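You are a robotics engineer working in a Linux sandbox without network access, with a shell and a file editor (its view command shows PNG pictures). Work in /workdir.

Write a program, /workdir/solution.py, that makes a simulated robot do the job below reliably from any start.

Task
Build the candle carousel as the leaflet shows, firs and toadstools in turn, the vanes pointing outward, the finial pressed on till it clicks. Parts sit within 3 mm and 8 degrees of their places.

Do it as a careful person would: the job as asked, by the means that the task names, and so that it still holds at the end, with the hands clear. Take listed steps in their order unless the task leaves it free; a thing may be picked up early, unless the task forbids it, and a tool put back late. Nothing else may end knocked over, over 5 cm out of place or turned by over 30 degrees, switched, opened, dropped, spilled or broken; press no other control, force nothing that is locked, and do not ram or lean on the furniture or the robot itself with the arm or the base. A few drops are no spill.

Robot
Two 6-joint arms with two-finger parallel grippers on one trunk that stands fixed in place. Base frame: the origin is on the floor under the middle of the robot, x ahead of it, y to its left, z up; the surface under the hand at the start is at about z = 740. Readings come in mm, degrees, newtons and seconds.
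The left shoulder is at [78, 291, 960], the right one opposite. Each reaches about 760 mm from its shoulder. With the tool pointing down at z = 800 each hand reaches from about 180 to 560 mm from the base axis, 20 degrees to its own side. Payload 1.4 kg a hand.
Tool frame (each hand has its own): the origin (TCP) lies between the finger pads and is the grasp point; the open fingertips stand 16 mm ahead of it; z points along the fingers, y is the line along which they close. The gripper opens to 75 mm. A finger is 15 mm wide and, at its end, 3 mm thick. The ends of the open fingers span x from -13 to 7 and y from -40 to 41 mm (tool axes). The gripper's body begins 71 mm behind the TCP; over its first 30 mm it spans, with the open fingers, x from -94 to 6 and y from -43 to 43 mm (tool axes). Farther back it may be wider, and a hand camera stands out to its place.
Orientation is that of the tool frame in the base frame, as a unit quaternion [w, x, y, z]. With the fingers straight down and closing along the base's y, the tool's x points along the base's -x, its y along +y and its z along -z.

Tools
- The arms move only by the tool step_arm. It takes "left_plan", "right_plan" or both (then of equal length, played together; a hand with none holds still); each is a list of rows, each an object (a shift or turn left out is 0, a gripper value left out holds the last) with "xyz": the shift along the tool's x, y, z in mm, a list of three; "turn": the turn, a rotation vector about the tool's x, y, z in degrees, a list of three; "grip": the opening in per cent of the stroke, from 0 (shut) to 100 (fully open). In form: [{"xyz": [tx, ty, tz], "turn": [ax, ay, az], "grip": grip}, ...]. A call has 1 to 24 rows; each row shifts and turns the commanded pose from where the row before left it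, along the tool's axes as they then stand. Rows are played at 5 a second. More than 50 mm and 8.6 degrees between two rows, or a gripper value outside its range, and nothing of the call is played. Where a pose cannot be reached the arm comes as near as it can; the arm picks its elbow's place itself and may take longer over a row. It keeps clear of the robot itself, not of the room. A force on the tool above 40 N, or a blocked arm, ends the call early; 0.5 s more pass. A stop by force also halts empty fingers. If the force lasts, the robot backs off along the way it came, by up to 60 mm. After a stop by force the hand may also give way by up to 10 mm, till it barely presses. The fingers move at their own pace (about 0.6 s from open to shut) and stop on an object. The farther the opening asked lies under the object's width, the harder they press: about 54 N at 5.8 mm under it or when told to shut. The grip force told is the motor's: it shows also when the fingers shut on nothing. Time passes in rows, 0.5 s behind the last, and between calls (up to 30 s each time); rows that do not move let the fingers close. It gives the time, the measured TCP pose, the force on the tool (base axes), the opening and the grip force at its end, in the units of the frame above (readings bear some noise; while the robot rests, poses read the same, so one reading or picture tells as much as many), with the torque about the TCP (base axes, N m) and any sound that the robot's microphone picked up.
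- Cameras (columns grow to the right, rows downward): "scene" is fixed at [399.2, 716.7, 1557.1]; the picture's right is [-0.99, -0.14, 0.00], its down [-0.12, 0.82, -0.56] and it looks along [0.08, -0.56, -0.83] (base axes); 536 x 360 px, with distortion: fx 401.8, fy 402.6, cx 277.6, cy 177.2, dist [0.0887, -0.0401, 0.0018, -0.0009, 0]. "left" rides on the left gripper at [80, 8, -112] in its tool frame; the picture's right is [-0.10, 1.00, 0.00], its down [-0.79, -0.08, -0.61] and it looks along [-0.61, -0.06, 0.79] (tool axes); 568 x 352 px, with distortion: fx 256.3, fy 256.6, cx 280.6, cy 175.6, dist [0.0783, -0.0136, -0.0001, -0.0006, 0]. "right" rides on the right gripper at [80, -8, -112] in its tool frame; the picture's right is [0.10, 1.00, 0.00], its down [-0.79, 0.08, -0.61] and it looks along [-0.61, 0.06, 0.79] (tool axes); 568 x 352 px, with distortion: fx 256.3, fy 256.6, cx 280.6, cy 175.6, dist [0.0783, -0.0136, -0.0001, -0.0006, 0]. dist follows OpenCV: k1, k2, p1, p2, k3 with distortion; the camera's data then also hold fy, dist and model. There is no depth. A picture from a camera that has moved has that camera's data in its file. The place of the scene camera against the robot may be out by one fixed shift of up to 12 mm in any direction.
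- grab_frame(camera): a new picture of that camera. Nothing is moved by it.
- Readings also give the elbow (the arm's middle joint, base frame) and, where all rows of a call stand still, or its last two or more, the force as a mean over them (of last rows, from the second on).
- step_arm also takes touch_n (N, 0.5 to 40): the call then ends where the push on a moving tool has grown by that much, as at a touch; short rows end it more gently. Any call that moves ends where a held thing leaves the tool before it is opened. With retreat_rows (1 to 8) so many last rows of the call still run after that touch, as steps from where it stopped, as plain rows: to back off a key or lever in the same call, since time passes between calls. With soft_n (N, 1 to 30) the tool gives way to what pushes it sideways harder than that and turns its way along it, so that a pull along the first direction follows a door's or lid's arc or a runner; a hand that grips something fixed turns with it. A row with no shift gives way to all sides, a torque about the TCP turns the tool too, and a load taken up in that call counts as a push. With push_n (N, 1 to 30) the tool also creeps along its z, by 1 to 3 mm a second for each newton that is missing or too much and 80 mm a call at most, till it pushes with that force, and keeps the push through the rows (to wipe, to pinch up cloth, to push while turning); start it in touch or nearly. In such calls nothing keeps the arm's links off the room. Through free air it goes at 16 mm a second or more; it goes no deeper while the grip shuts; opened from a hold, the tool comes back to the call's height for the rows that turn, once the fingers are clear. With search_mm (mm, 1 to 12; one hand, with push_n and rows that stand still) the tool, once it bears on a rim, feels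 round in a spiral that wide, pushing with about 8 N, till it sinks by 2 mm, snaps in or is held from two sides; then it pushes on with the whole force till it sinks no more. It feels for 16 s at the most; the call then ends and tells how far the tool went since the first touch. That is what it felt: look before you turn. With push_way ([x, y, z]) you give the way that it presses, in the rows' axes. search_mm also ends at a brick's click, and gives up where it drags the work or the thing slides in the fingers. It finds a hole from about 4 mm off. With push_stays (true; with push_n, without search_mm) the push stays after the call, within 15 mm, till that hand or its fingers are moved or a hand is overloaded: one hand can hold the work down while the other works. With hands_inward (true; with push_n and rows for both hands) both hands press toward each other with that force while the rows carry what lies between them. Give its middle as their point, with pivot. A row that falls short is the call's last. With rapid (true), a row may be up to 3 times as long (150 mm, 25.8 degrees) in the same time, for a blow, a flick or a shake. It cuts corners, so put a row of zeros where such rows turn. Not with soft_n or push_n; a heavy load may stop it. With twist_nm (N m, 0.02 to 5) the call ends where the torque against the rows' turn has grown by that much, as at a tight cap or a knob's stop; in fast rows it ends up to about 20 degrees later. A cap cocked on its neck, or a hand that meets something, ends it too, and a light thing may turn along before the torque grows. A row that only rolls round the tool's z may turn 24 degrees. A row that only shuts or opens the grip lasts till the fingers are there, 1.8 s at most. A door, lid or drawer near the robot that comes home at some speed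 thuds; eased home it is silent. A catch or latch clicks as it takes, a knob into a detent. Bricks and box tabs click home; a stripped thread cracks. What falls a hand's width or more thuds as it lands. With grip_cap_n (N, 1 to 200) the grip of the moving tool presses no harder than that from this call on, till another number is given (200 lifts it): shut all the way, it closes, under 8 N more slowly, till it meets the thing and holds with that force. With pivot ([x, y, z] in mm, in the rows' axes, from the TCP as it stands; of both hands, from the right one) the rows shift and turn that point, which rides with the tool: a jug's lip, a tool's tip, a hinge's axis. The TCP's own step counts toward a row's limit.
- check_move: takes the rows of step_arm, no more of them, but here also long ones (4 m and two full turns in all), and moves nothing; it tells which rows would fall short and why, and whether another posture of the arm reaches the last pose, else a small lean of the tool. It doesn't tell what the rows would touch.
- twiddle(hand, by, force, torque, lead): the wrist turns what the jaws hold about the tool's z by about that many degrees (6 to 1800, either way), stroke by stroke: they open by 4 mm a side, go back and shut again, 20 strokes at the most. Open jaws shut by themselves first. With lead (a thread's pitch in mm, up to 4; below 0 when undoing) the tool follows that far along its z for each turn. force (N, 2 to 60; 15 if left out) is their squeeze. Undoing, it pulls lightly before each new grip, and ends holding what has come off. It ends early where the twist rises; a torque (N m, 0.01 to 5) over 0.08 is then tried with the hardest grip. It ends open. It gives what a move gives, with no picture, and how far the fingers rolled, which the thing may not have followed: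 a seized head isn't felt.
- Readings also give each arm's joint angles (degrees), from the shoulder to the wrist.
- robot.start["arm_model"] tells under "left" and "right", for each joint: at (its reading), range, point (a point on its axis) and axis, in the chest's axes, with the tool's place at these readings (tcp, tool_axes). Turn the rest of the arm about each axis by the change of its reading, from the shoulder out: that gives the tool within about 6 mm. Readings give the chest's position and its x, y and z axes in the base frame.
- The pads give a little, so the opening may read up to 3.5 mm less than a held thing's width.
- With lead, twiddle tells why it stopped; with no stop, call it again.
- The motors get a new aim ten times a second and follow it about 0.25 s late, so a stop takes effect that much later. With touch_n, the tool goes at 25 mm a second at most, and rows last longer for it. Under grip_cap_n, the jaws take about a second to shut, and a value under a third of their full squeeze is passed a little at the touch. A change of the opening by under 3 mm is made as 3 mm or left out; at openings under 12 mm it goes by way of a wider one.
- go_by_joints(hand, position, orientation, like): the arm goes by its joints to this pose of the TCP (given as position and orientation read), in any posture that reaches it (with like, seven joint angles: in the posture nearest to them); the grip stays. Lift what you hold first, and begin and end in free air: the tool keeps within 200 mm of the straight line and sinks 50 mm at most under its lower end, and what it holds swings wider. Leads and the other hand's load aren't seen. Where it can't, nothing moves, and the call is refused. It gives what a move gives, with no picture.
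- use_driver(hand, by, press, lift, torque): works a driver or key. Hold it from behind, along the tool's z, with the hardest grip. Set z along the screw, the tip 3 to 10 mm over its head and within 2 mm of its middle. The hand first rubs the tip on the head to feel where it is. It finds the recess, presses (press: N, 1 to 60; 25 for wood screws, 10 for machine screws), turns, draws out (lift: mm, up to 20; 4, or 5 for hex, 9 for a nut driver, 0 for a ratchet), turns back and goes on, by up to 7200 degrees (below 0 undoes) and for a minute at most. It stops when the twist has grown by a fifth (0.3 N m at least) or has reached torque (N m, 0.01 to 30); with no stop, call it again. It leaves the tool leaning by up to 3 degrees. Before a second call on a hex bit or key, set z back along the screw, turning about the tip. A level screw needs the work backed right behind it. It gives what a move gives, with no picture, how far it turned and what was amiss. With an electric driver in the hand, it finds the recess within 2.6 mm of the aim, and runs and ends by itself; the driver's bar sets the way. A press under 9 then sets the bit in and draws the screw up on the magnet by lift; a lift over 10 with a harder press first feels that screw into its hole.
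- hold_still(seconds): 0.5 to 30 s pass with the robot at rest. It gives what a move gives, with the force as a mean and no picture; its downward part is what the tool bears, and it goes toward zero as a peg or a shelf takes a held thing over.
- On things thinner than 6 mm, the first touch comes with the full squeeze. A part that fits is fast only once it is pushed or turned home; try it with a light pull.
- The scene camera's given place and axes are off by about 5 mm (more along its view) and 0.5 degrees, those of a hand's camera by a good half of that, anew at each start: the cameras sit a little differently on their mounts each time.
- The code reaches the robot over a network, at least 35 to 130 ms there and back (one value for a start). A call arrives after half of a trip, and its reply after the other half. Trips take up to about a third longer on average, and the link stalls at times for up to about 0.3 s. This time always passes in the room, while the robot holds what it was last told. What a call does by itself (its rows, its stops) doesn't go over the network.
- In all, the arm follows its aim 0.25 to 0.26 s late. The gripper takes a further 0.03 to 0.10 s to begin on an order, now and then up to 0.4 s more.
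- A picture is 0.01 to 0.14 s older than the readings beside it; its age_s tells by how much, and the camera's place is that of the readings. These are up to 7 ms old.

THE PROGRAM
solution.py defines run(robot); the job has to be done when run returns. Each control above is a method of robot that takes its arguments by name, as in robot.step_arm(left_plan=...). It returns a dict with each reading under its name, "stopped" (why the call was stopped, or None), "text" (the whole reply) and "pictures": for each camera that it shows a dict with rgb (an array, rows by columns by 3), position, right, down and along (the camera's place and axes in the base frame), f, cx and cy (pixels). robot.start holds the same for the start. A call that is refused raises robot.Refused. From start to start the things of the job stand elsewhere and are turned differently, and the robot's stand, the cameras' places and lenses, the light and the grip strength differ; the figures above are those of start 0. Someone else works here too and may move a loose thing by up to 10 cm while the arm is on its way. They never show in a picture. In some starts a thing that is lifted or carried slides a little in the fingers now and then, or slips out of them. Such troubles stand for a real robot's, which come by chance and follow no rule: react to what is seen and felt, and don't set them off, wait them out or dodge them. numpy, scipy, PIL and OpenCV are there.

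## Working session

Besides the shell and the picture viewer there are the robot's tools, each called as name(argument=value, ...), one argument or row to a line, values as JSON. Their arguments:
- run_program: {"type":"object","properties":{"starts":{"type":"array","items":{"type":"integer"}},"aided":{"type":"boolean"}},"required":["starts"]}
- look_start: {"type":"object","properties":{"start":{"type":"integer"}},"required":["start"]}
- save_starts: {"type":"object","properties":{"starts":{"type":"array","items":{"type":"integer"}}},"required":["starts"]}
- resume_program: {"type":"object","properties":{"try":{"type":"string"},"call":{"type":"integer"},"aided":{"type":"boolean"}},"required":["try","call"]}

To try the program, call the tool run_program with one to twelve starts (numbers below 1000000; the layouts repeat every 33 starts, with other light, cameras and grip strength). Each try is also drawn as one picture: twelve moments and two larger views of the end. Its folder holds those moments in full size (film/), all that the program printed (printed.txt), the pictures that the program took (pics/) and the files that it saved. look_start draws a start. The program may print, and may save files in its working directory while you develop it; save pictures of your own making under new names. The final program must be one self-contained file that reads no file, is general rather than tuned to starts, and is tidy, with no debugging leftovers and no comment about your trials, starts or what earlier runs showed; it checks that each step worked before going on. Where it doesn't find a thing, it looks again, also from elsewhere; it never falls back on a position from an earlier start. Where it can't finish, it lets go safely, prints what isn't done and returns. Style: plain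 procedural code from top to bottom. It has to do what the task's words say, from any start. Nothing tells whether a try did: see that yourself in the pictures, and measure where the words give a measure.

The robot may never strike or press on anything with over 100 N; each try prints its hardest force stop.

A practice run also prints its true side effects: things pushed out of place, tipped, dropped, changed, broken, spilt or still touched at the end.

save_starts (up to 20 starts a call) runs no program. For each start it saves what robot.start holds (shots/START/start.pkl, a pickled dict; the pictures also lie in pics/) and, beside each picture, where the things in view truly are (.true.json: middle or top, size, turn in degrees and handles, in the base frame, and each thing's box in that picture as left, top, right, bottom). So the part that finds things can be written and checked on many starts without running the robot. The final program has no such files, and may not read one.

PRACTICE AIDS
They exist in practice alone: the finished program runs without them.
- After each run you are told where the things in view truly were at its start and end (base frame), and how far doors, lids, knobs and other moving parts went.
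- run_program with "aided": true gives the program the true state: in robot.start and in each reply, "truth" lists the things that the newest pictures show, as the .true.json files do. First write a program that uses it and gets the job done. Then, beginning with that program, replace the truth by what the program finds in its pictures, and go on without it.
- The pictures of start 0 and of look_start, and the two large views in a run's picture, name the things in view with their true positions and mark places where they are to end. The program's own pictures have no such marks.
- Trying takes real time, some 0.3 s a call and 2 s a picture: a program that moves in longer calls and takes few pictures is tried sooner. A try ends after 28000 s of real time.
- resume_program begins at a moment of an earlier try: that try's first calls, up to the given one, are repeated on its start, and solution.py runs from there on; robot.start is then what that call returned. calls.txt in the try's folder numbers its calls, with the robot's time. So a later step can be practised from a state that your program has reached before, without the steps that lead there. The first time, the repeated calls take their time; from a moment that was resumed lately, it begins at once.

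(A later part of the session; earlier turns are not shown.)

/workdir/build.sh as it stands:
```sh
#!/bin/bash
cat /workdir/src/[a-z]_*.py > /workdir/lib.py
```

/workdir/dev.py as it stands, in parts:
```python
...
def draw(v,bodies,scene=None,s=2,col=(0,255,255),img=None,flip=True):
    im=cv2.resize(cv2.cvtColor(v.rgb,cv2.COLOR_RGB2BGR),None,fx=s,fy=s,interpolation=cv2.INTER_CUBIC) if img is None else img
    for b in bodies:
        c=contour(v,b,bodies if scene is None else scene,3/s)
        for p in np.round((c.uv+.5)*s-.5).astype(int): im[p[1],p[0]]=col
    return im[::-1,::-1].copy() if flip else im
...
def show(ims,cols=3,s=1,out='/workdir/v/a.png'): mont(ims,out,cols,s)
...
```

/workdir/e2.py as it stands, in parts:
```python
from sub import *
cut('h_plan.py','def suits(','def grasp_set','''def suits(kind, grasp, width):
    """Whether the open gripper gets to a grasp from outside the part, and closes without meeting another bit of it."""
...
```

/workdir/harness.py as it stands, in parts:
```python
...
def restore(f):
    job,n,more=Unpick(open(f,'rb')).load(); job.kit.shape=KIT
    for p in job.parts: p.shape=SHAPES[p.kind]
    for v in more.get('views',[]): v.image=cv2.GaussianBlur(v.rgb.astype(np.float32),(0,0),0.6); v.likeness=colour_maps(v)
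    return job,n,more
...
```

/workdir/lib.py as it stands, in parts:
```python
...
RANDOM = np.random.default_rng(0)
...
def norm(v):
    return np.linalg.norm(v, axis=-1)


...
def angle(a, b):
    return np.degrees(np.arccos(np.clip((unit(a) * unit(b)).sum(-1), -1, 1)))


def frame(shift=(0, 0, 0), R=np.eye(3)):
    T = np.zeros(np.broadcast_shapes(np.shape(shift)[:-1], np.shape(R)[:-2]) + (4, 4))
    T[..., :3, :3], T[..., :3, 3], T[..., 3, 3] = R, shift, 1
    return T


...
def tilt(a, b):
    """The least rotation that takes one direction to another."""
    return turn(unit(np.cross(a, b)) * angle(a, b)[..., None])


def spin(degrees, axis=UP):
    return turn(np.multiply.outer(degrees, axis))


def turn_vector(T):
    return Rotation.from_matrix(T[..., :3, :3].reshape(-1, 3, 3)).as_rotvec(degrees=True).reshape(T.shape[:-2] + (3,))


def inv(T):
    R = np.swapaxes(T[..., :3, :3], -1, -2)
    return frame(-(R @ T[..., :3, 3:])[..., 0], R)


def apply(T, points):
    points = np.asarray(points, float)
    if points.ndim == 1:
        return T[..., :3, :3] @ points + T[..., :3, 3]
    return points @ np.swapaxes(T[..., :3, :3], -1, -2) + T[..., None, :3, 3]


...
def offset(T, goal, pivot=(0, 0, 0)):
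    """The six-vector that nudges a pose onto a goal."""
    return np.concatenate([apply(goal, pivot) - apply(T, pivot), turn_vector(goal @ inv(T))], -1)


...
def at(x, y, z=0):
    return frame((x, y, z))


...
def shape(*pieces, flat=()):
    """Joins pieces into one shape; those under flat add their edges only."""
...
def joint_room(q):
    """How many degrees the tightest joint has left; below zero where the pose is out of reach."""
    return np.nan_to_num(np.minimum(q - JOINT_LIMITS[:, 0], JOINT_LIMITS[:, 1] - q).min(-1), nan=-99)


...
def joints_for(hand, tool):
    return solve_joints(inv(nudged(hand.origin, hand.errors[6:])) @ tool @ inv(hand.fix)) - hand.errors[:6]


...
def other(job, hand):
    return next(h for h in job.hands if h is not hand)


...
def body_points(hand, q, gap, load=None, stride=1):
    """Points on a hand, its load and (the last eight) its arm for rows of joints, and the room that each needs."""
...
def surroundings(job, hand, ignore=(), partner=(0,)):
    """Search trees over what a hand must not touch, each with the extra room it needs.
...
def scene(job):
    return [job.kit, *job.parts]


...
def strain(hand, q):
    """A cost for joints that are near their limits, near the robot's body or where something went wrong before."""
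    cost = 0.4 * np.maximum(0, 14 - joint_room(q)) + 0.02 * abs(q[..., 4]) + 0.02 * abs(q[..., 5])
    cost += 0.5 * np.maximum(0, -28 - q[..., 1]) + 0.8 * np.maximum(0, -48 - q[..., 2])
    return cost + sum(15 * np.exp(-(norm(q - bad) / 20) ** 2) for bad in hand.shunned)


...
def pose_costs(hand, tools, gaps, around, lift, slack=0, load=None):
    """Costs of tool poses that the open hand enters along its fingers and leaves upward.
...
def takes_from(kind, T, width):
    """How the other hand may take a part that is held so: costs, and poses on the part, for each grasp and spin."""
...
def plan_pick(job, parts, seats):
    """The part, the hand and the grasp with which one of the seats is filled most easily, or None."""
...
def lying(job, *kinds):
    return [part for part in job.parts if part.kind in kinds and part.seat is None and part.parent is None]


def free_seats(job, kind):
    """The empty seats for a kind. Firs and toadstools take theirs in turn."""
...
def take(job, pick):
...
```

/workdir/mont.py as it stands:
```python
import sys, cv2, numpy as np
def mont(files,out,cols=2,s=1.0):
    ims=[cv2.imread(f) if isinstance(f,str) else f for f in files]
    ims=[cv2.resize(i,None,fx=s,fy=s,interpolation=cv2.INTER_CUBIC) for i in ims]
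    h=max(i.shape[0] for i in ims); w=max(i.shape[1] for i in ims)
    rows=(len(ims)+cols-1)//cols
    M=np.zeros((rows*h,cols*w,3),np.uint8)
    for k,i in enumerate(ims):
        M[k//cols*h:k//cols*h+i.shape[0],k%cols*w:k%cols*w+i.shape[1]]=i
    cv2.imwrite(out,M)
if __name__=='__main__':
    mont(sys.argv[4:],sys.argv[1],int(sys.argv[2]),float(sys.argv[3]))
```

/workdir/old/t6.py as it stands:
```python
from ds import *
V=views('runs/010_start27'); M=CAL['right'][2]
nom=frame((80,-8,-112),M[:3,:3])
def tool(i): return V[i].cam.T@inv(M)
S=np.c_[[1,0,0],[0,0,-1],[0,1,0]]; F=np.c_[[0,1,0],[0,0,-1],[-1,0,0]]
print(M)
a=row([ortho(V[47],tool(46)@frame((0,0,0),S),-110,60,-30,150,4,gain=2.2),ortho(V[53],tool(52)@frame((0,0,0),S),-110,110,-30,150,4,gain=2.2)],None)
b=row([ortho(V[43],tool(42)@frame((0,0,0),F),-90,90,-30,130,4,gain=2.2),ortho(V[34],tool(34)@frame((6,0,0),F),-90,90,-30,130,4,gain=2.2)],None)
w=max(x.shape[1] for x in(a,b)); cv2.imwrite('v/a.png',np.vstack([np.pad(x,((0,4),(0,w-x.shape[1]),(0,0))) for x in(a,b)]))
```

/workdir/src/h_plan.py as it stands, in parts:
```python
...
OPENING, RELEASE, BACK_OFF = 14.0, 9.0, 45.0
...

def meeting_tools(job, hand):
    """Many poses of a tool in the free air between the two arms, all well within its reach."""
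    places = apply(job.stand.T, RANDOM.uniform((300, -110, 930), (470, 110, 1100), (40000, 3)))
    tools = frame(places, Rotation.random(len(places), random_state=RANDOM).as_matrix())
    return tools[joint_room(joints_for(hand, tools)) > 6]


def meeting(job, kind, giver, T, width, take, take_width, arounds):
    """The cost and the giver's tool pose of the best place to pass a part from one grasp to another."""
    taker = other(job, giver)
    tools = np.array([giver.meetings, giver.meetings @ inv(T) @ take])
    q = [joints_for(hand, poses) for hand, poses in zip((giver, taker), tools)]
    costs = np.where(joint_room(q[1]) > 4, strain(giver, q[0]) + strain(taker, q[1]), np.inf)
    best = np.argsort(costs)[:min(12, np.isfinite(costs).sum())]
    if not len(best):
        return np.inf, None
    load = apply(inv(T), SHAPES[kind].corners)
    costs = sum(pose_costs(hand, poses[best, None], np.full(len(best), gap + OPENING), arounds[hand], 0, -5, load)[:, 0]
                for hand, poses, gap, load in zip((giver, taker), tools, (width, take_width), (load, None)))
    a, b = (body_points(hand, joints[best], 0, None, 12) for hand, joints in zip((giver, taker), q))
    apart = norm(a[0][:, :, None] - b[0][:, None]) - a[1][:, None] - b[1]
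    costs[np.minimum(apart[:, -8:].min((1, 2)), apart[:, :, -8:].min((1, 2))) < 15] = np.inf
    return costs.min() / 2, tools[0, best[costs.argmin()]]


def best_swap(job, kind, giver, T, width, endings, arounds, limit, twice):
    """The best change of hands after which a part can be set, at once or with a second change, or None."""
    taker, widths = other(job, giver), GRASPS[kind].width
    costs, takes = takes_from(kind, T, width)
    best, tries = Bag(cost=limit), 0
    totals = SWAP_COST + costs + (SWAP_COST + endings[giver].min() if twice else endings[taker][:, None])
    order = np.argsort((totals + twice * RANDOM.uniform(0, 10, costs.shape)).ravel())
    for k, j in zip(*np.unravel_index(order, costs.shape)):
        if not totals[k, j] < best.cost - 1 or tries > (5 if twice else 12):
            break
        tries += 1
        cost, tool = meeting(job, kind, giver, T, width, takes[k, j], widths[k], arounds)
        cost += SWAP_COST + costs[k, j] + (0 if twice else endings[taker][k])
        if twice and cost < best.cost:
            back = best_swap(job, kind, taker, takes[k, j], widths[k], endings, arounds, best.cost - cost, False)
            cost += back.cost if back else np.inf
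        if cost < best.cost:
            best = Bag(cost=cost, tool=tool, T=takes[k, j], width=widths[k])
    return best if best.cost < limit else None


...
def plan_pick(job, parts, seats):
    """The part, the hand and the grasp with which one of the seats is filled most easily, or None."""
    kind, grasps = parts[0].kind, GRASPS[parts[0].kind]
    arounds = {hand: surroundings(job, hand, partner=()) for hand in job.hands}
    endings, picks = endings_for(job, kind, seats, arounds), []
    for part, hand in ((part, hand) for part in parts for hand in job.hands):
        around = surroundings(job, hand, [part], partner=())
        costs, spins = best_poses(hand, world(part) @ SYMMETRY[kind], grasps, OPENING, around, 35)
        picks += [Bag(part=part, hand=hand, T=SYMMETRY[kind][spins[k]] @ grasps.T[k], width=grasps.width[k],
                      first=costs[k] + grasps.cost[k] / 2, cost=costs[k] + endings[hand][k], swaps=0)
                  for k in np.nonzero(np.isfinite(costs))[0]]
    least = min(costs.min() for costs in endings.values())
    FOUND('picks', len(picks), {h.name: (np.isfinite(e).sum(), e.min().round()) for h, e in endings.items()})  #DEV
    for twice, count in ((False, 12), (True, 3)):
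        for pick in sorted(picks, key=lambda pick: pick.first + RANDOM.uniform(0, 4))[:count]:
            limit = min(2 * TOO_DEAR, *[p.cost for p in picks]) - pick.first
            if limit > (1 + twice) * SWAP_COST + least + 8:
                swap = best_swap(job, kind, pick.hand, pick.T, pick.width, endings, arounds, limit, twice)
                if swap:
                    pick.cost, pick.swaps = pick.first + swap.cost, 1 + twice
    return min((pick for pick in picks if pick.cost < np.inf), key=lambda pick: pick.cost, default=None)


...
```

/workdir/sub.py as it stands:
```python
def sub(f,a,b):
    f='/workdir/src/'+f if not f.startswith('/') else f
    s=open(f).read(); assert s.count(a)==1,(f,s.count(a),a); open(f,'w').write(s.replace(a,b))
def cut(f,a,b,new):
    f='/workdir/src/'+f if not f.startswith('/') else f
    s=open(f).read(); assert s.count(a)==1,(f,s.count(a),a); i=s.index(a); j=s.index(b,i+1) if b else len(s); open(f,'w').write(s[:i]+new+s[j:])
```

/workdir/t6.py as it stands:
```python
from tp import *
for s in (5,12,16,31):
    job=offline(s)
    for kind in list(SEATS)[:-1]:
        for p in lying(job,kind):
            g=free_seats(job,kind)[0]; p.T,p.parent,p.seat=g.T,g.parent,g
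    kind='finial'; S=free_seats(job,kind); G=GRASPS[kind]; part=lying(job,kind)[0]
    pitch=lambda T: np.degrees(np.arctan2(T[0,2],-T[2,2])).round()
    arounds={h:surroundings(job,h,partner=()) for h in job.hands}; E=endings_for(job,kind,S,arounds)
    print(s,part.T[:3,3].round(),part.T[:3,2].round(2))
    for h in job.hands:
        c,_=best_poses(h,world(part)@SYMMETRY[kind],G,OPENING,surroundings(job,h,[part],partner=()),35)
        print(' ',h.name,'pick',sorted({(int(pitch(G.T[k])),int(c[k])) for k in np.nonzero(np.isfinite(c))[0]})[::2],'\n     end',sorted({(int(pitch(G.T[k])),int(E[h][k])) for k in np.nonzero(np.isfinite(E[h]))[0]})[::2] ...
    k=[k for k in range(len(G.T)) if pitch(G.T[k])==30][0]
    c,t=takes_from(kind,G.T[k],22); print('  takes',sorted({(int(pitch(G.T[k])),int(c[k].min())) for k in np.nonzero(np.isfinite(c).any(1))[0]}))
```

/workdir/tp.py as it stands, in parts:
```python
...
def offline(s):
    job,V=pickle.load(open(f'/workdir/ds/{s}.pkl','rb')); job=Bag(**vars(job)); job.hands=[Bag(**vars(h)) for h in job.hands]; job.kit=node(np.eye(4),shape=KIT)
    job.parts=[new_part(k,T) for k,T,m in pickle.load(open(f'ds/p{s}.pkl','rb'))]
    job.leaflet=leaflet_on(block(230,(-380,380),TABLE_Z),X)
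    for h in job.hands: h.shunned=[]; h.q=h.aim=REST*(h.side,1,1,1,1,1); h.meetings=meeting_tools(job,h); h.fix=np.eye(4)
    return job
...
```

```bash
cd /workdir; export OMP_NUM_THREADS=1 OPENBLAS_NUM_THREADS=1; cat >> t6.py <<'EOF'
    old=lib.meeting; L=[]
    def m(job,kind,giver,T,width,take,tw,ar):
        r=old(job,kind,giver,T,width,take,tw,ar); rel=inv(T)@take
        q=joints_for(other(job,giver),giver.meetings@rel)
        L.append((giver.name[0],int(pitch(T)),int(angle(take[:3,2],-UP)),int(angle(rel[:3,2],UP)),int(turn_vector(tilt(rel[:3,2],-UP)@rel@spin(180,Y))[2]),int((joint_room(q)>4).sum()),r[0].round() if r[0]<1e9 else None)); return r
    lib.meeting=m; print(plan_pick(job,[part],S),len(job.hands[0].meetings)); lib.meeting=old; print(L)
EOF
python3 t6.py | grep -v "pick\|end\|takes" | sed 's/np.float64//g' | cut -c1-900
```

```text
5 [-200. -340.   -1.] [0. 0. 1.]
None 4160
[('r', -7, 180, 160, 100, 21, None), ('r', -8, 170, 167, 100, 1, None), ('r', 8, 180, 170, -80, 0, None), ('r', 8, 160, 156, 98, 3, None), ('r', 8, 140, 137, 96, 8, None), ('r', 8, 130, 127, 95, 13, None), ('r', 8, 170, 167, -79, 4, None)]
12 [ -23. -390.   -2.] [-0.  0.  1.]
<lib.Bag object at 0x7fcde342e6f0> 4177
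[('r', 0, 160, 160, 89, 3, None), ('r', 0, 170, 170, 89, 0, None), ('r', 0, 170, 170, 89, 0, None), ('r', 0, 140, 140, 89, 21, (5.0)), ('l', 140, 40, 125, -74, 24, (4.0)), ('l', 140, 50, 119, -70, 21, (4.0)), ('r', 0, 140, 140, -90, 172, (3.0)), ('l', -140, 40, 125, -74, 24, (4.0)), ('r', 0, 170, 170, -90, 19, None), ('r', 0, 180, 160, -90, 0, None), ('r', 0, 149, 144, 84, 10, None), ('r', 0, 160, 152, 86, 5, None), ('r', 0, 180, 160, 89, 42, None), ('r', 0, 140, 136, 82, 10, None), ('r', 0, 140, 136, -82, 66, (3.0)), ('l', -140, 40, 125, -74, 24, (4.0)), ('l', -140, 50, 119, -70, 21, (4.0)), ('r', 0, 170, 170, 89, 38, None), ('r', 0, 149, 149, 89, 12, None), ('r', 0, 160, 160, 89, 4, None), ('r', 0, 170, 170, 89, 0, None), ('r', 0, 170, 170, -90, 20, None), ('r', 0, 180, 180, -90, 5, None)]
16 [-223. -272.   -9.] [ 0. -0.  1.]
None 3955
[('r', 0, 180, 180, -100, 8, None), ('r', 0, 170, 170, -100, 12, None), ('r', -3, 180, 170, 80, 19, None), ('r', -3, 160, 156, -98, 33, None), ('r', -3, 170, 167, 79, 5, None), ('r', -3, 170, 164, -99, 8, None), ('r', -3, 180, 170, -100, 0, None), ('r', -3, 170, 164, 80, 65, None)]
31 [-155. -343.   -2.] [0. 0. 1.]
<lib.Bag object at 0x7fcde342dbb0> 4110
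[('r', 0, 160, 160, 100, 4, None), ('r', 0, 170, 170, 100, 0, None), ('r', -9, 130, 127, 95, 9, None), ('r', -9, 180, 170, -79, 0, None), ('r', -9, 140, 137, 96, 8, None), ('r', -9, 170, 167, -79, 4, None), ('r', -9, 160, 156, 98, 6, None), ('r', 9, 180, 170, -90, 23, None), ('r', 9, 170, 165, 90, 2, None), ('r', 9, 180, 170, 90, 4, None), ('r', 9, 170, 165, 90, 2, None), ('r', 9, 170, 165, -90, 47, None), ('r', 9, 149, 148, -92, 191, (3.0)), ('l', -164, 50, 123, 75, 73, (3.0)), ('l', -164, 60, 115, -72, 11, (4.0)), ('l', -164, 50, 123, -75, 13, None)]
```

```bash
cd /workdir; export OMP_NUM_THREADS=1 OPENBLAS_NUM_THREADS=1; cat > e3.py <<'EOF'
from sub import *
sub('h_plan.py','''    best = np.argsort(costs)[:min(12, np.isfinite(costs).sum())]
    if not len(best):
        return np.inf, None
''','''    if np.isfinite(costs).sum() < 16:
        return np.inf, None
    best = np.argsort(costs)[:16]
''')
sub('h_plan.py','''        tries += 1
        cost, tool = meeting(job, kind, giver, T, width, takes[k, j], widths[k], arounds)
''','''        cost, tool = meeting(job, kind, giver, T, width, takes[k, j], widths[k], arounds)
        tries += 0.04 if tool is None else 0.4 if cost == np.inf else 1
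''')
EOF
python3 e3.py && ./build.sh; python3 tp.py finial 5 12 16 31 5 16| cut -c1-150; cat solution.py
```

```text
{'turntable': 35, 'fir': 131, 'toadstool': 111, 'pillar': 98, 'candle': 116, 'beam': 232, 'hub': 61, 'vane': 480, 'finial': 72}
5 [588.  16.]: fin FAIL([([-200.0, -340.0, 9.0], 0)]) lx0 3s
12 [537.  14.]: fin rxx72 6s
16 [538. -35.]: fin FAIL([([-223.0, -272.0, 2.0], 0)]) lx0 2s
31 [542. -37.]: fin FAIL([([-155.0, -343.0, 9.0], 0)]) lx0 4s
5 [588.  16.]: fin FAIL([([-200.0, -340.0, 9.0], 0)]) lx0 4s
16 [538. -35.]: fin FAIL([([-223.0, -272.0, 2.0], 0)]) lx0 2s
import sys; sys.path.insert(0,'/workdir')
import harness
def run(robot):
    harness.main(robot)
```

```bash
cd /workdir; export OMP_NUM_THREADS=1 OPENBLAS_NUM_THREADS=1; cat > t7.py <<'EOF'
from tp import *
job=offline(5)
for kind in list(SEATS)[:-1]:
    for p in lying(job,kind):
        g=free_seats(job,kind)[0]; p.T,p.parent,p.seat=g.T,g.parent,g
kind='finial'; G=GRASPS[kind]; part=lying(job,kind)[0]; pitch=lambda T: np.degrees(np.arctan2(T[0,2],-T[2,2])).round()
arounds={h:surroundings(job,h,partner=()) for h in job.hands}
k=[k for k in range(len(G.T)) if pitch(G.T[k])==10][0]; giver=job.hands[1]; taker=job.hands[0]; T=G.T[k]
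c,t=takes_from(kind,T,22)
for a,b in zip(*np.nonzero(np.isfinite(c))):
    if a%2: continue
    rel=inv(T)@t[a,b]; tools=np.array([giver.meetings,giver.meetings@rel]); q=[joints_for(h,p) for h,p in zip((giver,taker),tools)]
    ok=joint_room(q[1])>4; costs=np.where(ok,strain(giver,q[0])+strain(taker,q[1]),np.inf); best=np.argsort(costs)[:min(16,ok.sum())]
    if not len(best): print(pitch(G.T[a]),b*30,'none'); continue
    C=[pose_costs(h,p[best,None],np.full(len(best),36.),arounds[h],0,-5,None)[:,0] for h,p in zip((giver,taker),tools)]
    A,B=(body_points(h,j[best],0,None,12) for h,j in zip((giver,taker),q)); apart=norm(A[0][:,:,None]-B[0][:,None])-A[1][:,None]-B[1]
    print(pitch(G.T[a]),b*30,c[a,b].round(),ok.sum(),'giver',np.isfinite(C[0]).sum(),'taker',np.isfinite(C[1]).sum(),'apart',(np.minimum(apart[:,-8:].min((1,2)),apart[:,:,-8:].min((1,2)))>15).sum(),'room',joint_room(q[1][best]).max().round(), 'back',joint_room(joints_for(taker,tools[1,best]@at(0,0,-45))).max().round())
EOF
python3 t7.py
```

```text
-180.0 90 none
-180.0 270 4.0 11 giver 1 taker 1 apart 11 room 21.0 back 13.0
-170.0 90 5.0 4 giver 0 taker 0 apart 4 room 10.0 back 2.0
-170.0 270 4.0 3 giver 0 taker 0 apart 3 room 10.0 back 0.0
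-160.0 90 6.0 24 giver 5 taker 3 apart 16 room 19.0 back 14.0
-160.0 270 7.0 4 giver 0 taker 1 apart 4 room 12.0 back 10.0
-150.0 90 9.0 66 giver 8 taker 10 apart 16 room 22.0 back 21.0
-150.0 270 10.0 9 giver 3 taker 2 apart 9 room 17.0 back 21.0
-140.0 270 7.0 17 giver 6 taker 5 apart 16 room 25.0 back 20.0
-130.0 270 6.0 23 giver 7 taker 6 apart 16 room 28.0 back 21.0
170.0 270 11.0 46 giver 2 taker 5 apart 16 room 24.0 back 21.0
```

```bash
cd /workdir; export OMP_NUM_THREADS=1 OPENBLAS_NUM_THREADS=1; cat > e4.py <<'EOF'
from sub import *
cut('h_plan.py','def meeting_tools(','    load = apply(inv(T)','''def has_leeway(hand, tools):
    """Whether the arm has some degrees to spare at tool poses, and where it backs off from them."""
    able = joint_room(joints_for(hand, tools)) > 5
    able[able] = joint_room(joints_for(hand, tools[able] @ at(0, 0, -BACK_OFF))) > 5
    return able


def meeting_tools(job, hand):
    """Many poses of a tool in the free air between the two arms, all well within its reach."""
    places = apply(job.stand.T, RANDOM.uniform((300, -110, 930), (470, 110, 1100), (80000, 3)))
    tools = frame(places, Rotation.random(len(places), random_state=RANDOM).as_matrix())
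    return tools[has_leeway(hand, tools)]


def meeting(job, kind, giver, T, width, take, take_width, arounds):
    """The cost and the giver's tool pose of the best place to pass a part from one grasp to another."""
    taker = other(job, giver)
    tools = np.array([giver.meetings, giver.meetings @ inv(T) @ take])
    tools = tools[:, has_leeway(taker, tools[1])]
    if tools.shape[1] < 4:
        return np.inf, None
    q = [joints_for(hand, poses) for hand, poses in zip((giver, taker), tools)]
    best = np.argsort(strain(giver, q[0]) + strain(taker, q[1]))[:16]
''')
sub('h_plan.py','arounds[hand], 0, -5, load)','arounds[hand], 0, -2, load)')
sub('h_plan.py','''    for twice, count in ((False, 12), (True, 3)):''','''    for twice, count in ((False, 12), (True, 6)):''')
EOF
python3 e4.py && ./build.sh; python3 tp.py finial 5 12 16 31 5 16| cut -c1-150
```

```text
{'turntable': 35, 'fir': 131, 'toadstool': 111, 'pillar': 98, 'candle': 116, 'beam': 232, 'hub': 61, 'vane': 480, 'finial': 72}
5 [588.  16.]: fin rxx72 5s
12 [537.  14.]: fin rxx65 10s
16 [538. -35.]: fin rxx73 3s
31 [542. -37.]: fin rxx66 8s
5 [588.  16.]: fin FAIL([([-200.0, -340.0, 9.0], 0)]) lx0 4s
16 [538. -35.]: fin rxx74 3s
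```

run_program(
  starts=[66,69,71,81,93,95],
)

```text
start 66: the program ran to its end; ended at 2752 s after 1504 calls; force stops 0; side effects: none; picture: runs/022_start66/film.png
truly, at the start (base frame, mm): spindle turntable middle [552.0, 271.0, 824.0], turned 108.0 degrees; fir figure middle [421.0, 462.0, 776.0], turned 140.0 degrees; toadstool figure middle [285.0, 304.0, 769.0], turned 102.0 degrees; fir figure middle [281.0, 404.0, 776.0], turned -67.0 degrees; toadstool figure middle [235.0, 29.0, 769.0], turned 115.0 degrees; turned pillar middle [474.0, 419.0, 810.0], turned -90.0 degrees; turned pillar middle [474.0, 363.0, 810.0], turned -90.0 degrees; top beam middle [309.0, 460.0, 753.0], turned 3.0 degrees; small candle middle [274.0, 141.0, 780.0], turned -90.0 degrees; small candle middle [274.0, 91.0, 780.0], turned -90.0 degrees; small candle middle [274.0, 41.0, 780.0], turned -90.0 degrees; small candle middle [274.0, -9.0, 780.0], turned -90.0 degrees; fan hub middle [227.0, -124.0, 773.0], turned 18.0 degrees; fan vane middle [372.0, -89.0, 761.0], turned -127.0 degrees; fan vane middle [440.0, -134.0, 764.0], turned -90.0 degrees; fan vane middle [551.0, -80.0, 753.0], turned 174.0 degrees
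truly, at the end (base frame, mm): spindle turntable middle [439.0, 67.0, 832.0], turned 78.0 degrees; fir figure middle [420.0, 95.0, 811.0], turned 134.0 degrees; toadstool figure middle [411.0, 49.0, 804.0], turned 87.0 degrees; fir figure middle [456.0, 40.0, 811.0], turned 142.0 degrees; toadstool figure middle [466.0, 85.0, 803.0], turned 89.0 degrees; turned pillar middle [438.0, -1.0, 814.0], turned -79.0 degrees; turned pillar middle [438.0, 135.0, 814.0], turned -118.0 degrees; top beam middle [438.0, 67.0, 867.0], turned -90.0 degrees; small candle middle [384.0, 120.0, 798.0], turned -110.0 degrees; small candle middle [384.0, 13.0, 798.0], turned -121.0 degrees; small candle middle [492.0, 13.0, 798.0], turned -119.0 degrees; small candle middle [492.0, 120.0, 798.0], turned -60.0 degrees; fan hub middle [440.0, 69.0, 911.0], turned 85.0 degrees; fan vane middle [435.0, 6.0, 913.0], turned -95.0 degrees; fan vane middle [492.0, 33.0, 911.0], turned -35.0 degrees; fan vane middle [445.0, 132.0, 910.0], turned 85.0 degrees
Setback: the vane does not go into its place
Setback: the finial cannot be set from this grasp
Setback: the finial does not go home
Setback: the right hand cannot reach its goal
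Setback: row 1 steps farther than a row can; nothing moved
Setback: the right hand cannot reach its goal
Setback: the left camera cannot see the place of the finial
Setback: the finial does not go home
Setback: the finial does not go home
Setback: the finial does not go home
Setback: row 1 steps farther than a row can; nothing moved
Not done: these parts are not in their places: {'finial': 1}

start 69: the program ran to its end; ended at 2016 s after 1047 calls; force stops 0; side effects: none; picture: runs/022_start69/film.png
truly, at the start (base frame, mm): spindle turntable middle [607.0, 421.0, 815.0], turned -6.0 degrees; fir figure middle [424.0, 512.0, 779.0], turned -90.0 degrees; toadstool figure middle [475.0, 480.0, 769.0], turned 3.0 degrees; fir figure middle [305.0, 381.0, 776.0], turned -146.0 degrees; toadstool figure middle [597.0, 507.0, 769.0], turned 45.0 degrees; turned pillar middle [524.0, 519.0, 810.0], turned -90.0 degrees; turned pillar middle [524.0, 463.0, 810.0], turned -90.0 degrees; top beam middle [306.0, 493.0, 753.0], turned -33.0 degrees; small candle middle [324.0, 241.0, 780.0], turned -90.0 degrees; small candle middle [324.0, 191.0, 780.0], turned -90.0 degrees; small candle middle [324.0, 141.0, 780.0], turned -90.0 degrees; small candle middle [324.0, 91.0, 780.0], turned -90.0 degrees; fan hub middle [314.0, -11.0, 773.0], turned 35.0 degrees; fan vane middle [424.0, -34.0, 764.0], turned -90.0 degrees; fan vane middle [490.0, -34.0, 764.0], turned -90.0 degrees; fan vane middle [590.0, 19.0, 751.0], turned -38.0 degrees
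truly, at the end (base frame, mm): spindle turntable middle [489.0, 166.0, 832.0], turned -30.0 degrees; fir figure middle [479.0, 197.0, 811.0], turned -64.0 degrees; toadstool figure middle [457.0, 157.0, 804.0], turned 14.0 degrees; fir figure middle [497.0, 134.0, 810.0], turned 167.0 degrees; turned pillar middle [488.0, 98.0, 814.0], turned -120.0 degrees; turned pillar middle [488.0, 234.0, 814.0], turned -109.0 degrees; top beam middle [488.0, 165.0, 867.0], turned 90.0 degrees; small candle middle [542.0, 220.0, 798.0], turned -90.0 degrees; small candle middle [542.0, 112.0, 798.0], turned -82.0 degrees; small candle middle [434.0, 112.0, 798.0], turned -100.0 degrees; small candle middle [434.0, 220.0, 798.0], turned -49.0 degrees; fan hub middle [490.0, 165.0, 911.0], turned -79.0 degrees; fan vane middle [478.0, 227.0, 912.0], turned 101.0 degrees; fan vane middle [442.0, 124.0, 912.0], turned -139.0 degrees; fan vane middle [590.0, 19.0, 751.0], turned -38.0 degrees; fan vane middle [537.0, 206.0, 911.0], turned 41.0 degrees
Setback: there is no way to take and set a vane
Setback: there is no way to take and set a vane
Setback: there is no way to take and set a vane
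Setback: there is no way to take and set a vane
Setback: there is no way to take and set a vane
Setback: there is no way to take and set a vane
Setback: there is no way to take and set a vane
Setback: there is no way to take and set a vane
Setback: there is no way to take and set a vane
Setback: there is no way to take and set a vane
Not done: these parts are not in their places: {'vane': 1, 'finial': 1}

start 71: the program ran to its end; ended at 1027 s after 560 calls; force stops 0; side effects: none; picture: runs/022_start71/film.png
truly, at the start (base frame, mm): spindle turntable middle [624.0, 216.0, 824.0], turned -90.0 degrees; fir figure middle [538.0, 410.0, 776.0], turned 173.0 degrees; toadstool figure middle [582.0, 326.0, 769.0], turned -17.0 degrees; fir figure middle [492.0, 247.0, 776.0], turned 46.0 degrees; toadstool figure middle [377.0, 113.0, 769.0], turned 171.0 degrees; turned pillar middle [624.0, 369.0, 810.0], turned -90.0 degrees; turned pillar middle [624.0, 313.0, 810.0], turned -90.0 degrees; top beam middle [439.0, 281.0, 753.0], turned -90.0 degrees; small candle middle [424.0, 91.0, 780.0], turned -90.0 degrees; small candle middle [424.0, 41.0, 780.0], turned -90.0 degrees; small candle middle [424.0, -9.0, 780.0], turned -90.0 degrees; small candle middle [424.0, -59.0, 780.0], turned -90.0 degrees; fan hub middle [381.0, -165.0, 773.0], turned 117.0 degrees; fan vane middle [524.0, -184.0, 764.0], turned -90.0 degrees; fan vane middle [590.0, -184.0, 764.0], turned -90.0 degrees; fan vane middle [664.0, -144.0, 760.0], turned 31.0 degrees
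truly, at the end (base frame, mm): spindle turntable middle [588.0, 16.0, 832.0], turned -101.0 degrees; fir figure middle [606.0, -11.0, 811.0], turned -156.0 degrees; toadstool figure middle [615.0, 35.0, 804.0], turned -80.0 degrees; fir figure middle [569.0, 44.0, 811.0], turned 69.0 degrees; toadstool figure middle [560.0, -2.0, 803.0], turned -179.0 degrees; turned pillar middle [587.0, 84.0, 814.0], turned -120.0 degrees; turned pillar middle [395.0, 195.0, 757.0], turned -3.0 degrees; top beam middle [439.0, 281.0, 753.0], turned -90.0 degrees; small candle middle [424.0, 91.0, 780.0], turned -90.0 degrees; small candle middle [424.0, 41.0, 780.0], turned -90.0 degrees; small candle middle [424.0, -9.0, 780.0], turned -90.0 degrees; small candle middle [424.0, -59.0, 780.0], turned -91.0 degrees; fan hub middle [381.0, -165.0, 773.0], turned 117.0 degrees; fan vane middle [524.0, -184.0, 764.0], turned -90.0 degrees; fan vane middle [590.0, -184.0, 764.0], turned -90.0 degrees; fan vane middle [664.0, -144.0, 760.0], turned 31.0 degrees
Setback: the left hand cannot reach its goal
Setback: row 3 steps farther than a row can; nothing moved
Setback: row 3 steps farther than a row can; nothing moved
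Setback: row 3 steps farther than a row can; nothing moved
Setback: row 3 steps farther than a row can; nothing moved
Setback: row 3 steps farther than a row can; nothing moved
Setback: row 3 steps farther than a row can; nothing moved
Setback: row 3 steps farther than a row can; nothing moved
Setback: row 3 steps farther than a row can; nothing moved
Setback: row 3 steps farther than a row can; nothing moved
Setback: row 3 steps farther than a row can; nothing moved
Not done: these parts are not in their places: {'pillar': 1, 'candle': 4, 'beam': 1, 'hub': 1, 'vane': 6, 'finial': 1}

start 81: the program ran to its end; ended at 1729 s after 922 calls; force stops 0; side effects: none; picture: runs/022_start81/film.png
truly, at the start (base frame, mm): spindle turntable middle [499.0, 246.0, 824.0], turned 87.0 degrees; fir figure middle [513.0, 479.0, 767.0], turned 115.0 degrees; toadstool figure middle [267.0, 391.0, 769.0], turned -174.0 degrees; fir figure middle [467.0, 517.0, 767.0], turned -64.0 degrees; toadstool figure middle [214.0, 298.0, 760.0], turned -17.0 degrees; turned pillar middle [474.0, 419.0, 810.0], turned -90.0 degrees; turned pillar middle [474.0, 363.0, 810.0], turned -90.0 degrees; top beam middle [317.0, 308.0, 753.0], turned -81.0 degrees; small candle middle [274.0, 141.0, 780.0], turned -90.0 degrees; small candle middle [274.0, 91.0, 780.0], turned -90.0 degrees; small candle middle [274.0, 41.0, 780.0], turned -90.0 degrees; small candle middle [274.0, -9.0, 780.0], turned -90.0 degrees; fan hub middle [268.0, -99.0, 773.0], turned -120.0 degrees; fan vane middle [207.0, 23.0, 755.0], turned 107.0 degrees; fan vane middle [440.0, -134.0, 764.0], turned -90.0 degrees; fan vane middle [561.0, -91.0, 751.0], turned 34.0 degrees
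truly, at the end (base frame, mm): spindle turntable middle [439.0, 65.0, 832.0], turned 66.0 degrees; fir figure middle [427.0, 96.0, 811.0], turned 89.0 degrees; toadstool figure middle [469.0, 77.0, 803.0], turned -165.0 degrees; fir figure middle [450.0, 35.0, 810.0], turned -162.0 degrees; toadstool figure middle [408.0, 54.0, 804.0], turned -121.0 degrees; turned pillar middle [438.0, -2.0, 814.0], turned -110.0 degrees; turned pillar middle [438.0, 134.0, 814.0], turned -129.0 degrees; top beam middle [439.0, 65.0, 867.0], turned -90.0 degrees; small candle middle [384.0, 120.0, 798.0], turned -111.0 degrees; small candle middle [491.0, 12.0, 798.0], turned -111.0 degrees; small candle middle [384.0, 12.0, 798.0], turned -122.0 degrees; small candle middle [492.0, 120.0, 798.0], turned -59.0 degrees; fan hub middle [440.0, 65.0, 911.0], turned -18.0 degrees; fan vane middle [487.0, 107.0, 911.0], turned 42.0 degrees; fan vane middle [500.0, 46.0, 910.0], turned -18.0 degrees; fan vane middle [561.0, -91.0, 751.0], turned 34.0 degrees
Setback: the vane is not where it was
Setback: there is no way to take and set a vane
Setback: there is no way to take and set a vane
Setback: there is no way to take and set a vane
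Setback: there is no way to take and set a vane
Setback: there is no way to take and set a vane
Setback: there is no way to take and set a vane
Setback: there is no way to take and set a vane
Setback: there is no way to take and set a vane
Setback: there is no way to take and set a vane
Not done: these parts are not in their places: {'vane': 2, 'finial': 1}

start 93: the program ran to its end; ended at 2683 s after 1484 calls; force stops 0; side effects: none; picture: runs/022_start93/film.png
truly, at the start (base frame, mm): spindle turntable middle [474.0, 266.0, 824.0], turned -90.0 degrees; fir figure middle [523.0, 453.0, 776.0], turned 171.0 degrees; toadstool figure middle [328.0, 385.0, 769.0], turned -105.0 degrees; fir figure middle [413.0, 379.0, 776.0], turned 93.0 degrees; toadstool figure middle [234.0, -15.0, 769.0], turned -105.0 degrees; turned pillar middle [474.0, 419.0, 810.0], turned -90.0 degrees; turned pillar middle [474.0, 363.0, 810.0], turned -90.0 degrees; top beam middle [289.0, 331.0, 753.0], turned -90.0 degrees; small candle middle [274.0, 141.0, 780.0], turned -90.0 degrees; small candle middle [274.0, 91.0, 780.0], turned -90.0 degrees; small candle middle [274.0, 41.0, 780.0], turned -90.0 degrees; small candle middle [274.0, -9.0, 780.0], turned -90.0 degrees; fan hub middle [257.0, -123.0, 773.0], turned -60.0 degrees; fan vane middle [374.0, -134.0, 764.0], turned -90.0 degrees; fan vane middle [440.0, -134.0, 764.0], turned -90.0 degrees; fan vane middle [599.0, -99.0, 750.0], turned -65.0 degrees
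truly, at the end (base frame, mm): spindle turntable middle [437.0, 66.0, 832.0], turned -124.0 degrees; fir figure middle [443.0, 33.0, 811.0], turned 177.0 degrees; toadstool figure middle [469.0, 72.0, 804.0], turned -135.0 degrees; toadstool figure middle [405.0, 60.0, 803.0], turned 101.0 degrees; turned pillar middle [437.0, -2.0, 814.0], turned -118.0 degrees; turned pillar middle [437.0, 134.0, 814.0], turned -128.0 degrees; top beam middle [437.0, 67.0, 867.0], turned 90.0 degrees; small candle middle [384.0, 120.0, 798.0], turned -110.0 degrees; small candle middle [492.0, 12.0, 798.0], turned -110.0 degrees; small candle middle [492.0, 120.0, 798.0], turned -69.0 degrees; small candle middle [384.0, 12.0, 798.0], turned -60.0 degrees; fan hub middle [436.0, 67.0, 911.0], turned -30.0 degrees; fan vane middle [436.0, 4.0, 912.0], turned -90.0 degrees; fan vane middle [381.0, 36.0, 910.0], turned -150.0 degrees; fan vane middle [437.0, 130.0, 910.0], turned 89.0 degrees; fan vane middle [382.0, 99.0, 910.0], turned 150.0 degrees
Setback: the right camera cannot see the place of the toadstool
Setback: the fir is not where it was
Setback: the fir has slid, or its seat has turned away
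Setback: row 1 steps farther than a row can; nothing moved
Setback: row 1 steps farther than a row can; nothing moved
Setback: the finial does not go home
Setback: the finial does not go home
Setback: the finial does not go home
Setback: the finial does not go home
Setback: the finial does not go home
Setback: the finial does not go home
Setback: the finial does not go home
Setback: the finial does not go home
Not done: these parts are not in their places: {'finial': 1}

start 95: the program ran to its end; ended at 2890 s after 1542 calls; force stops 0; side effects: none; picture: runs/022_start95/film.png
truly, at the start (base frame, mm): spindle turntable middle [550.0, 146.0, 824.0], turned -107.0 degrees; fir figure middle [456.0, 339.0, 776.0], turned 135.0 degrees; toadstool figure middle [395.0, 198.0, 769.0], turned 131.0 degrees; fir figure middle [467.0, 250.0, 776.0], turned -18.0 degrees; toadstool figure middle [283.0, 86.0, 769.0], turned -147.0 degrees; turned pillar middle [524.0, 319.0, 810.0], turned -90.0 degrees; turned pillar middle [524.0, 263.0, 810.0], turned -90.0 degrees; top beam middle [325.0, 324.0, 753.0], turned 134.0 degrees; small candle middle [324.0, 41.0, 780.0], turned -90.0 degrees; small candle middle [324.0, -9.0, 780.0], turned -90.0 degrees; small candle middle [324.0, -59.0, 780.0], turned -90.0 degrees; small candle middle [324.0, -109.0, 780.0], turned -90.0 degrees; fan hub middle [313.0, -211.0, 773.0], turned 153.0 degrees; fan vane middle [424.0, -234.0, 764.0], turned -90.0 degrees; fan vane middle [490.0, -234.0, 764.0], turned -90.0 degrees; fan vane middle [607.0, -236.0, 755.0], turned -64.0 degrees
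truly, at the end (base frame, mm): spindle turntable middle [487.0, -35.0, 832.0], turned -146.0 degrees; fir figure middle [481.0, -67.0, 811.0], turned 158.0 degrees; toadstool figure middle [520.0, -41.0, 803.0], turned -133.0 degrees; fir figure middle [494.0, -2.0, 811.0], turned -41.0 degrees; toadstool figure middle [455.0, -29.0, 804.0], turned 139.0 degrees; turned pillar middle [488.0, 33.0, 814.0], turned -126.0 degrees; turned pillar middle [488.0, -103.0, 814.0], turned -85.0 degrees; top beam middle [488.0, -35.0, 866.0], turned -90.0 degrees; small candle middle [434.0, 20.0, 798.0], turned -100.0 degrees; small candle middle [434.0, -88.0, 798.0], turned -77.0 degrees; small candle middle [542.0, 19.0, 798.0], turned -115.0 degrees; fan hub middle [487.0, -35.0, 911.0], turned 164.0 degrees; fan vane middle [442.0, -79.0, 910.0], turned -136.0 degrees; fan vane middle [503.0, -96.0, 910.0], turned -76.0 degrees; fan vane middle [472.0, 26.0, 912.0], turned 104.0 degrees; fan vane middle [532.0, 9.0, 913.0], turned 44.0 degrees
Setback: row 1 steps farther than a row can; nothing moved
Setback: the right hand was stopped on its way down
Setback: the right hand was stopped on its way down
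Setback: the right hand was stopped on its way down
Setback: the beam does not go home
Setback: the vane is not where it was
Setback: the finial cannot be set from this grasp
Setback: the finial cannot be set from this grasp
Setback: the finial cannot be set from this grasp
Setback: the finial cannot be set from this grasp
Setback: the finial cannot be set from this grasp
Setback: the finial cannot be set from this grasp
Setback: the right hand did not get to its goal
Setback: the right hand did not get to its goal
Setback: the right hand did not get to its goal
Setback: the right hand did not get to its goal
Setback: the left hand did not get to its goal
Setback: the right hand did not get to its goal
Not done: these parts are not in their places: {'finial': 1}
```

```bash
cd /workdir; cat > ll.sh <<'EOF'
#!/bin/bash
# ./ll.sh START [from_call [to_call]] : the newest log of a start without the quiet lines
d=$(ls -d /workdir/runs/*_start$1 | tail -1); grep -v '^\.' $d/log.txt | awk -v a=${2:-0} -v b=${3:-99999} '{n=$1+0} ($1 !~ /^[0-9]+$/) || (n>=a && n<=b)' | cut -c1-${W:-200}
EOF
cat > pp.sh <<'EOF'
#!/bin/bash
# ./pp.sh START pattern... : montage of debug pictures
d=$(ls -d /workdir/runs/*_start$1 | tail -1); shift; f=""; for p in "$@"; do f="$f $(ls $d/dbg*$p*.png)"; done; echo $f | sed "s#$d/##g"; python3 /workdir/mont.py /workdir/v/a.png 1 ${SC:-0.8} $f
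EOF
n=$(./ll.sh 93 | grep -n "fetch \['finial" | head -1 | cut -d: -f1); ./ll.sh 93 | tail -n +$n | head -60
```

```text
 981 fetch ['finial'] ('finial', 'right', 8, 0, 'at[3.9 -2.25 18.49] w22 tilt30', ([-103., -398., 10.]), 0)
 986 before finial 0.63 47 True [-0.8 0.7 0.7 -0.1 0. 0. ]
 992 reached finial 0.8 [-0.8 0. 1.5]
 995 hold finial [(0.62)] 44 22.8 [0.3 -0.2 -2.9 0.1 0.4 -0. ]
 995 -- 1103s cpu234 470MB 19 seated
 996 hold finial [(0.72)] 45 22.8 [0.8 -0.1 -1.2 0.1 0.4 0. ]
 997 hole 1.47 124.0 53.0
 1002 hold finial [(0.64), (0.59)] 99 22.8 [-0.1 0.2 -0. -1. 1.5 0.8]
 1002 hole 0.0 53.0 48.0
 1003 hole 1.44 119.0 54.0
 1009 hold finial [(0.67), (0.65)] 105 22.8 [0.2 0.2 -0.3 0.8 -3.6 -0.3]
 1009 hole 0.0 72.0 48.0
 1010 hole 1.04 130.0 58.0
 1016 hold finial [(0.75), (0.69)] 109 22.8 [0.2 -0. -0.7 -0.1 4.1 -0.1]
 1016 hole 2.67 7.0 30.0
 1016 deliver finial right 1.0 None
 1022 hold finial [(0.67), (0.02)] 50 22.8 [0.2 0. -0.2 -0. -0. -0. ]
 1022 spin hub 0.0 [0.44 0.44 0.44 0.44] 0.44
 1022 hold finial [(0.73), (0.0)] 52 22.8 [0.3 -0.1 -0.5 -0. 0.1 -0.1]
 1026 hold finial [(0.01), (0.71)] 53 22.8 [0.1 0. -0.1 0. 0. -0. ]
 1029 hold finial [(0.01), (0.75)] 54 22.8 [0.1 -0. -0.1 0. 0. -0. ]
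 1032 line_up [0.9 1. -0.6] [0.4 -1.7 1.6] [0.3 0.4 1.5]
 1035 hold finial [(0.05), (0.69)] 47 22.8 [0.1 -0. -0.1 0. 0. 0. ]
 1035 entry [1.9 4.3 -4.4] [0. 0.8 1.6]
 1038 hold finial [(0.03), (0.7)] 40 22.8 [0. -0. -0.1 0. 0. 0. ]
 1038 pushed [4.5 6.3 -2.2 2.1 -2.7 0.8] [-0.6 -0.9 1.7] False
 1041 hold finial [(0.04), (0.67)] 39 22.8 [0.1 -0. -0.2 0. 0. 0. ]
 1041 pushed [4.5 6.8 -3.3 3.5 -4.6 -0.6] [-1.6 -1.7 1.1] False
 1044 hold finial [(0.04), (0.67)] 38 22.8 [-0. -0. 0. 0. -0. 0.]
 1044 pushed [4.6 7.1 -4.1 5.2 -6.3 -1.3] [0.1 -0.7 2.1] False
 1047 pushed [4.9 7.5 -4.8 6.6 -7.4 -2.2] [0.3 -0.4 2.7] False
 1050 hold finial [(0.03), (0.67)] 37 22.8 [0.1 0. -0.1 0. 0. 0. ]
 1050 pushed [5. 7.6 -5.2 7.4 -8.5 -2.5] [-0.2 -0.2 3.8] False
 1053 hold finial [(0.07), (0.65)] 37 22.8 [0. 0. -0.1 0. 0. 0. ]
 1053 pushed [5.2 7.7 -5.6 8.7 -9.7 -2.5] [0.5 0.9 6.2] False
 1056 pushed [5.6 7.8 -6.3 9.1 -10.8 -2.4] [-2. -2.3 7.3] False
 1057 SETBACK row 1 steps farther than a row can; nothing moved
 1057 -- 1191s cpu243 470MB 19 seated
 1058 hold finial [(0.68)] 32 22.8 [-0. -0. 0.1 0. -0.1 0. ]
 1058 deliver finial right 1.5 None
 1063 hold finial [(0.75), (0.08)] 52 22.8 [-0.1 0. 0.1 -0.1 -0.1 0.1]
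 1063 spin hub 0.0 [0.33 0.34 0.34 0.37] 0.37
 1063 hold finial [(0.75), (0.12)] 52 22.8 [-0.1 -0. 0.1 -0.1 -0. 0. ]
 1067 hold finial [(0.08), (0.65)] 50 22.8 [0.2 -0. 0. -0. -0. -0. ]
 1070 line_up [3.3 -2.3 3.5] [0.6 -0.4 -0.1]
 1073 entry [0.8 -0.2 1.8] [0.6 1.9 3.1]
 1076 hold finial [(0.11), (0.57)] 49 22.8 [-0.1 0. 0.2 -0. -0.1 -0. ]
 1076 entry [-1. -1.8 -6.4] [-2.4 -2.3 -2.2]
 1079 pushed [3.3 6.4 -2. 2.5 -3.3 -0.6] [-0.5 -0.3 0.9] False
 1082 pushed [3.9 7. -3.1 4. -4.4 -1.9] [1.4 0.9 3. ] False
 1085 pushed [4.4 7.5 -3.9 4.9 -5.7 -2.7] [-2. -2. 1.1] False
 1088 hold finial [(0.19), (0.62)] 36 22.8 [-0.1 0. 0.1 0. -0. 0. ]
 1088 pushed [4.6 7.6 -4.4 6.5 -6.8 -2.3] [-0.8 -0.4 3.9] False
 1091 hold finial [(0.14), (0.63)] 37 22.8 [-0.1 0. 0.2 -0. -0. 0. ]
 1091 pushed [5.2 8. -5.2 7.3 -7.8 -1.4] [-1.6 -1.4 5. ] False
 1094 pushed [5.7 8.2 -5.9 7.7 -7.8 -0.9] [-2.1 -2.2 4.2] False
 1097 pushed [6.3 8.2 -6.8 8.5 -8.7 -0. ] [-2.9 -2.7 6.2] False
 1098 SETBACK row 1 steps farther than a row can; nothing moved
 1098 -- 1258s cpu249 470MB 19 seated
 1099 hold finial [(0.65)] 34 22.8 [0.1 -0.1 -0.1 0. -0. -0. ]
```

```bash
cd /workdir; ./pp.sh 93 1016_hole 1022_over 1063_over
```

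```text
dbg1016_hole.png dbg1022_over.png dbg1063_over.png
```

View /workdir/v/a.png

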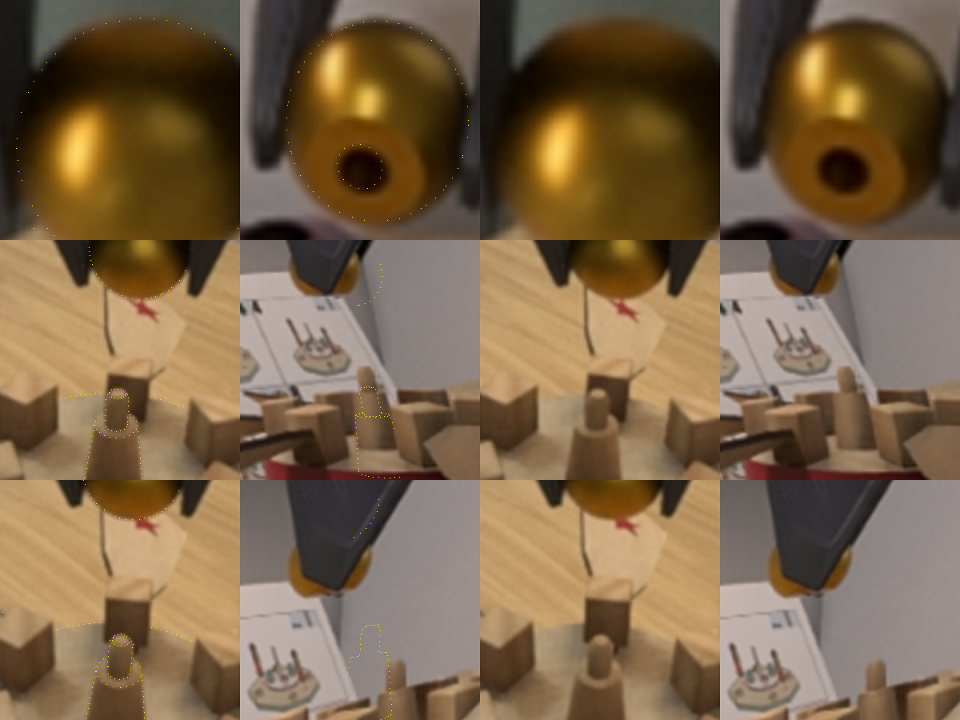

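```bash
cd /workdir; export OMP_NUM_THREADS=1 OPENBLAS_NUM_THREADS=1; cat > t8.py <<'EOF'
from harness import *
job,n,more=restore('runs/022_start93/sb1057.pkl'); V=more['views']
for v in V: print(v.hand.name,v.found,round(v.match,2),np.sqrt(np.diag(v.doubt)).round(2),v.hand.q.round())
for h in job.hands: print(h.name,h.errors.round(1),offset(np.eye(4),h.fix).round(1),len(h.sightings))
show([draw(v,scene(job),s=2) for v in V[-2:]],1,0.85)
EOF
python3 t8.py
```

```text
left False 0.85 [1.42 1.42 1.42 0.31 0.31 0.31] [-24. -27.  60. -16.   2.   2.]
right True 0.65 [0.44 0.56 0.45 0.06 0.12 0.08] [46. 32. -7. 19. -4.  4.]
left False 0.6 [1.42 1.42 1.42 0.31 0.31 0.31] [-24. -27.  60. -16.   2.   2.]
right True 0.63 [0.45 0.57 0.45 0.06 0.12 0.08] [46. 32. -7. 19. -4.  4.]
left [-0.6  0.7  0.4  4.  -3.4 -2.9 56.3 17.9 -2.1  0.3 -0.8 -1.6] [-0.9  4.   8.2  3.1  4.9 -3.9] 232
right [ 0.8  0.8 -0.   0.8 -0.1  1.6 37.6 -8.5 -0.6  0.  -0.7  2.2] [ 3.1  1.9 -1.9  0.2 -1.2 -0.1] 233
```

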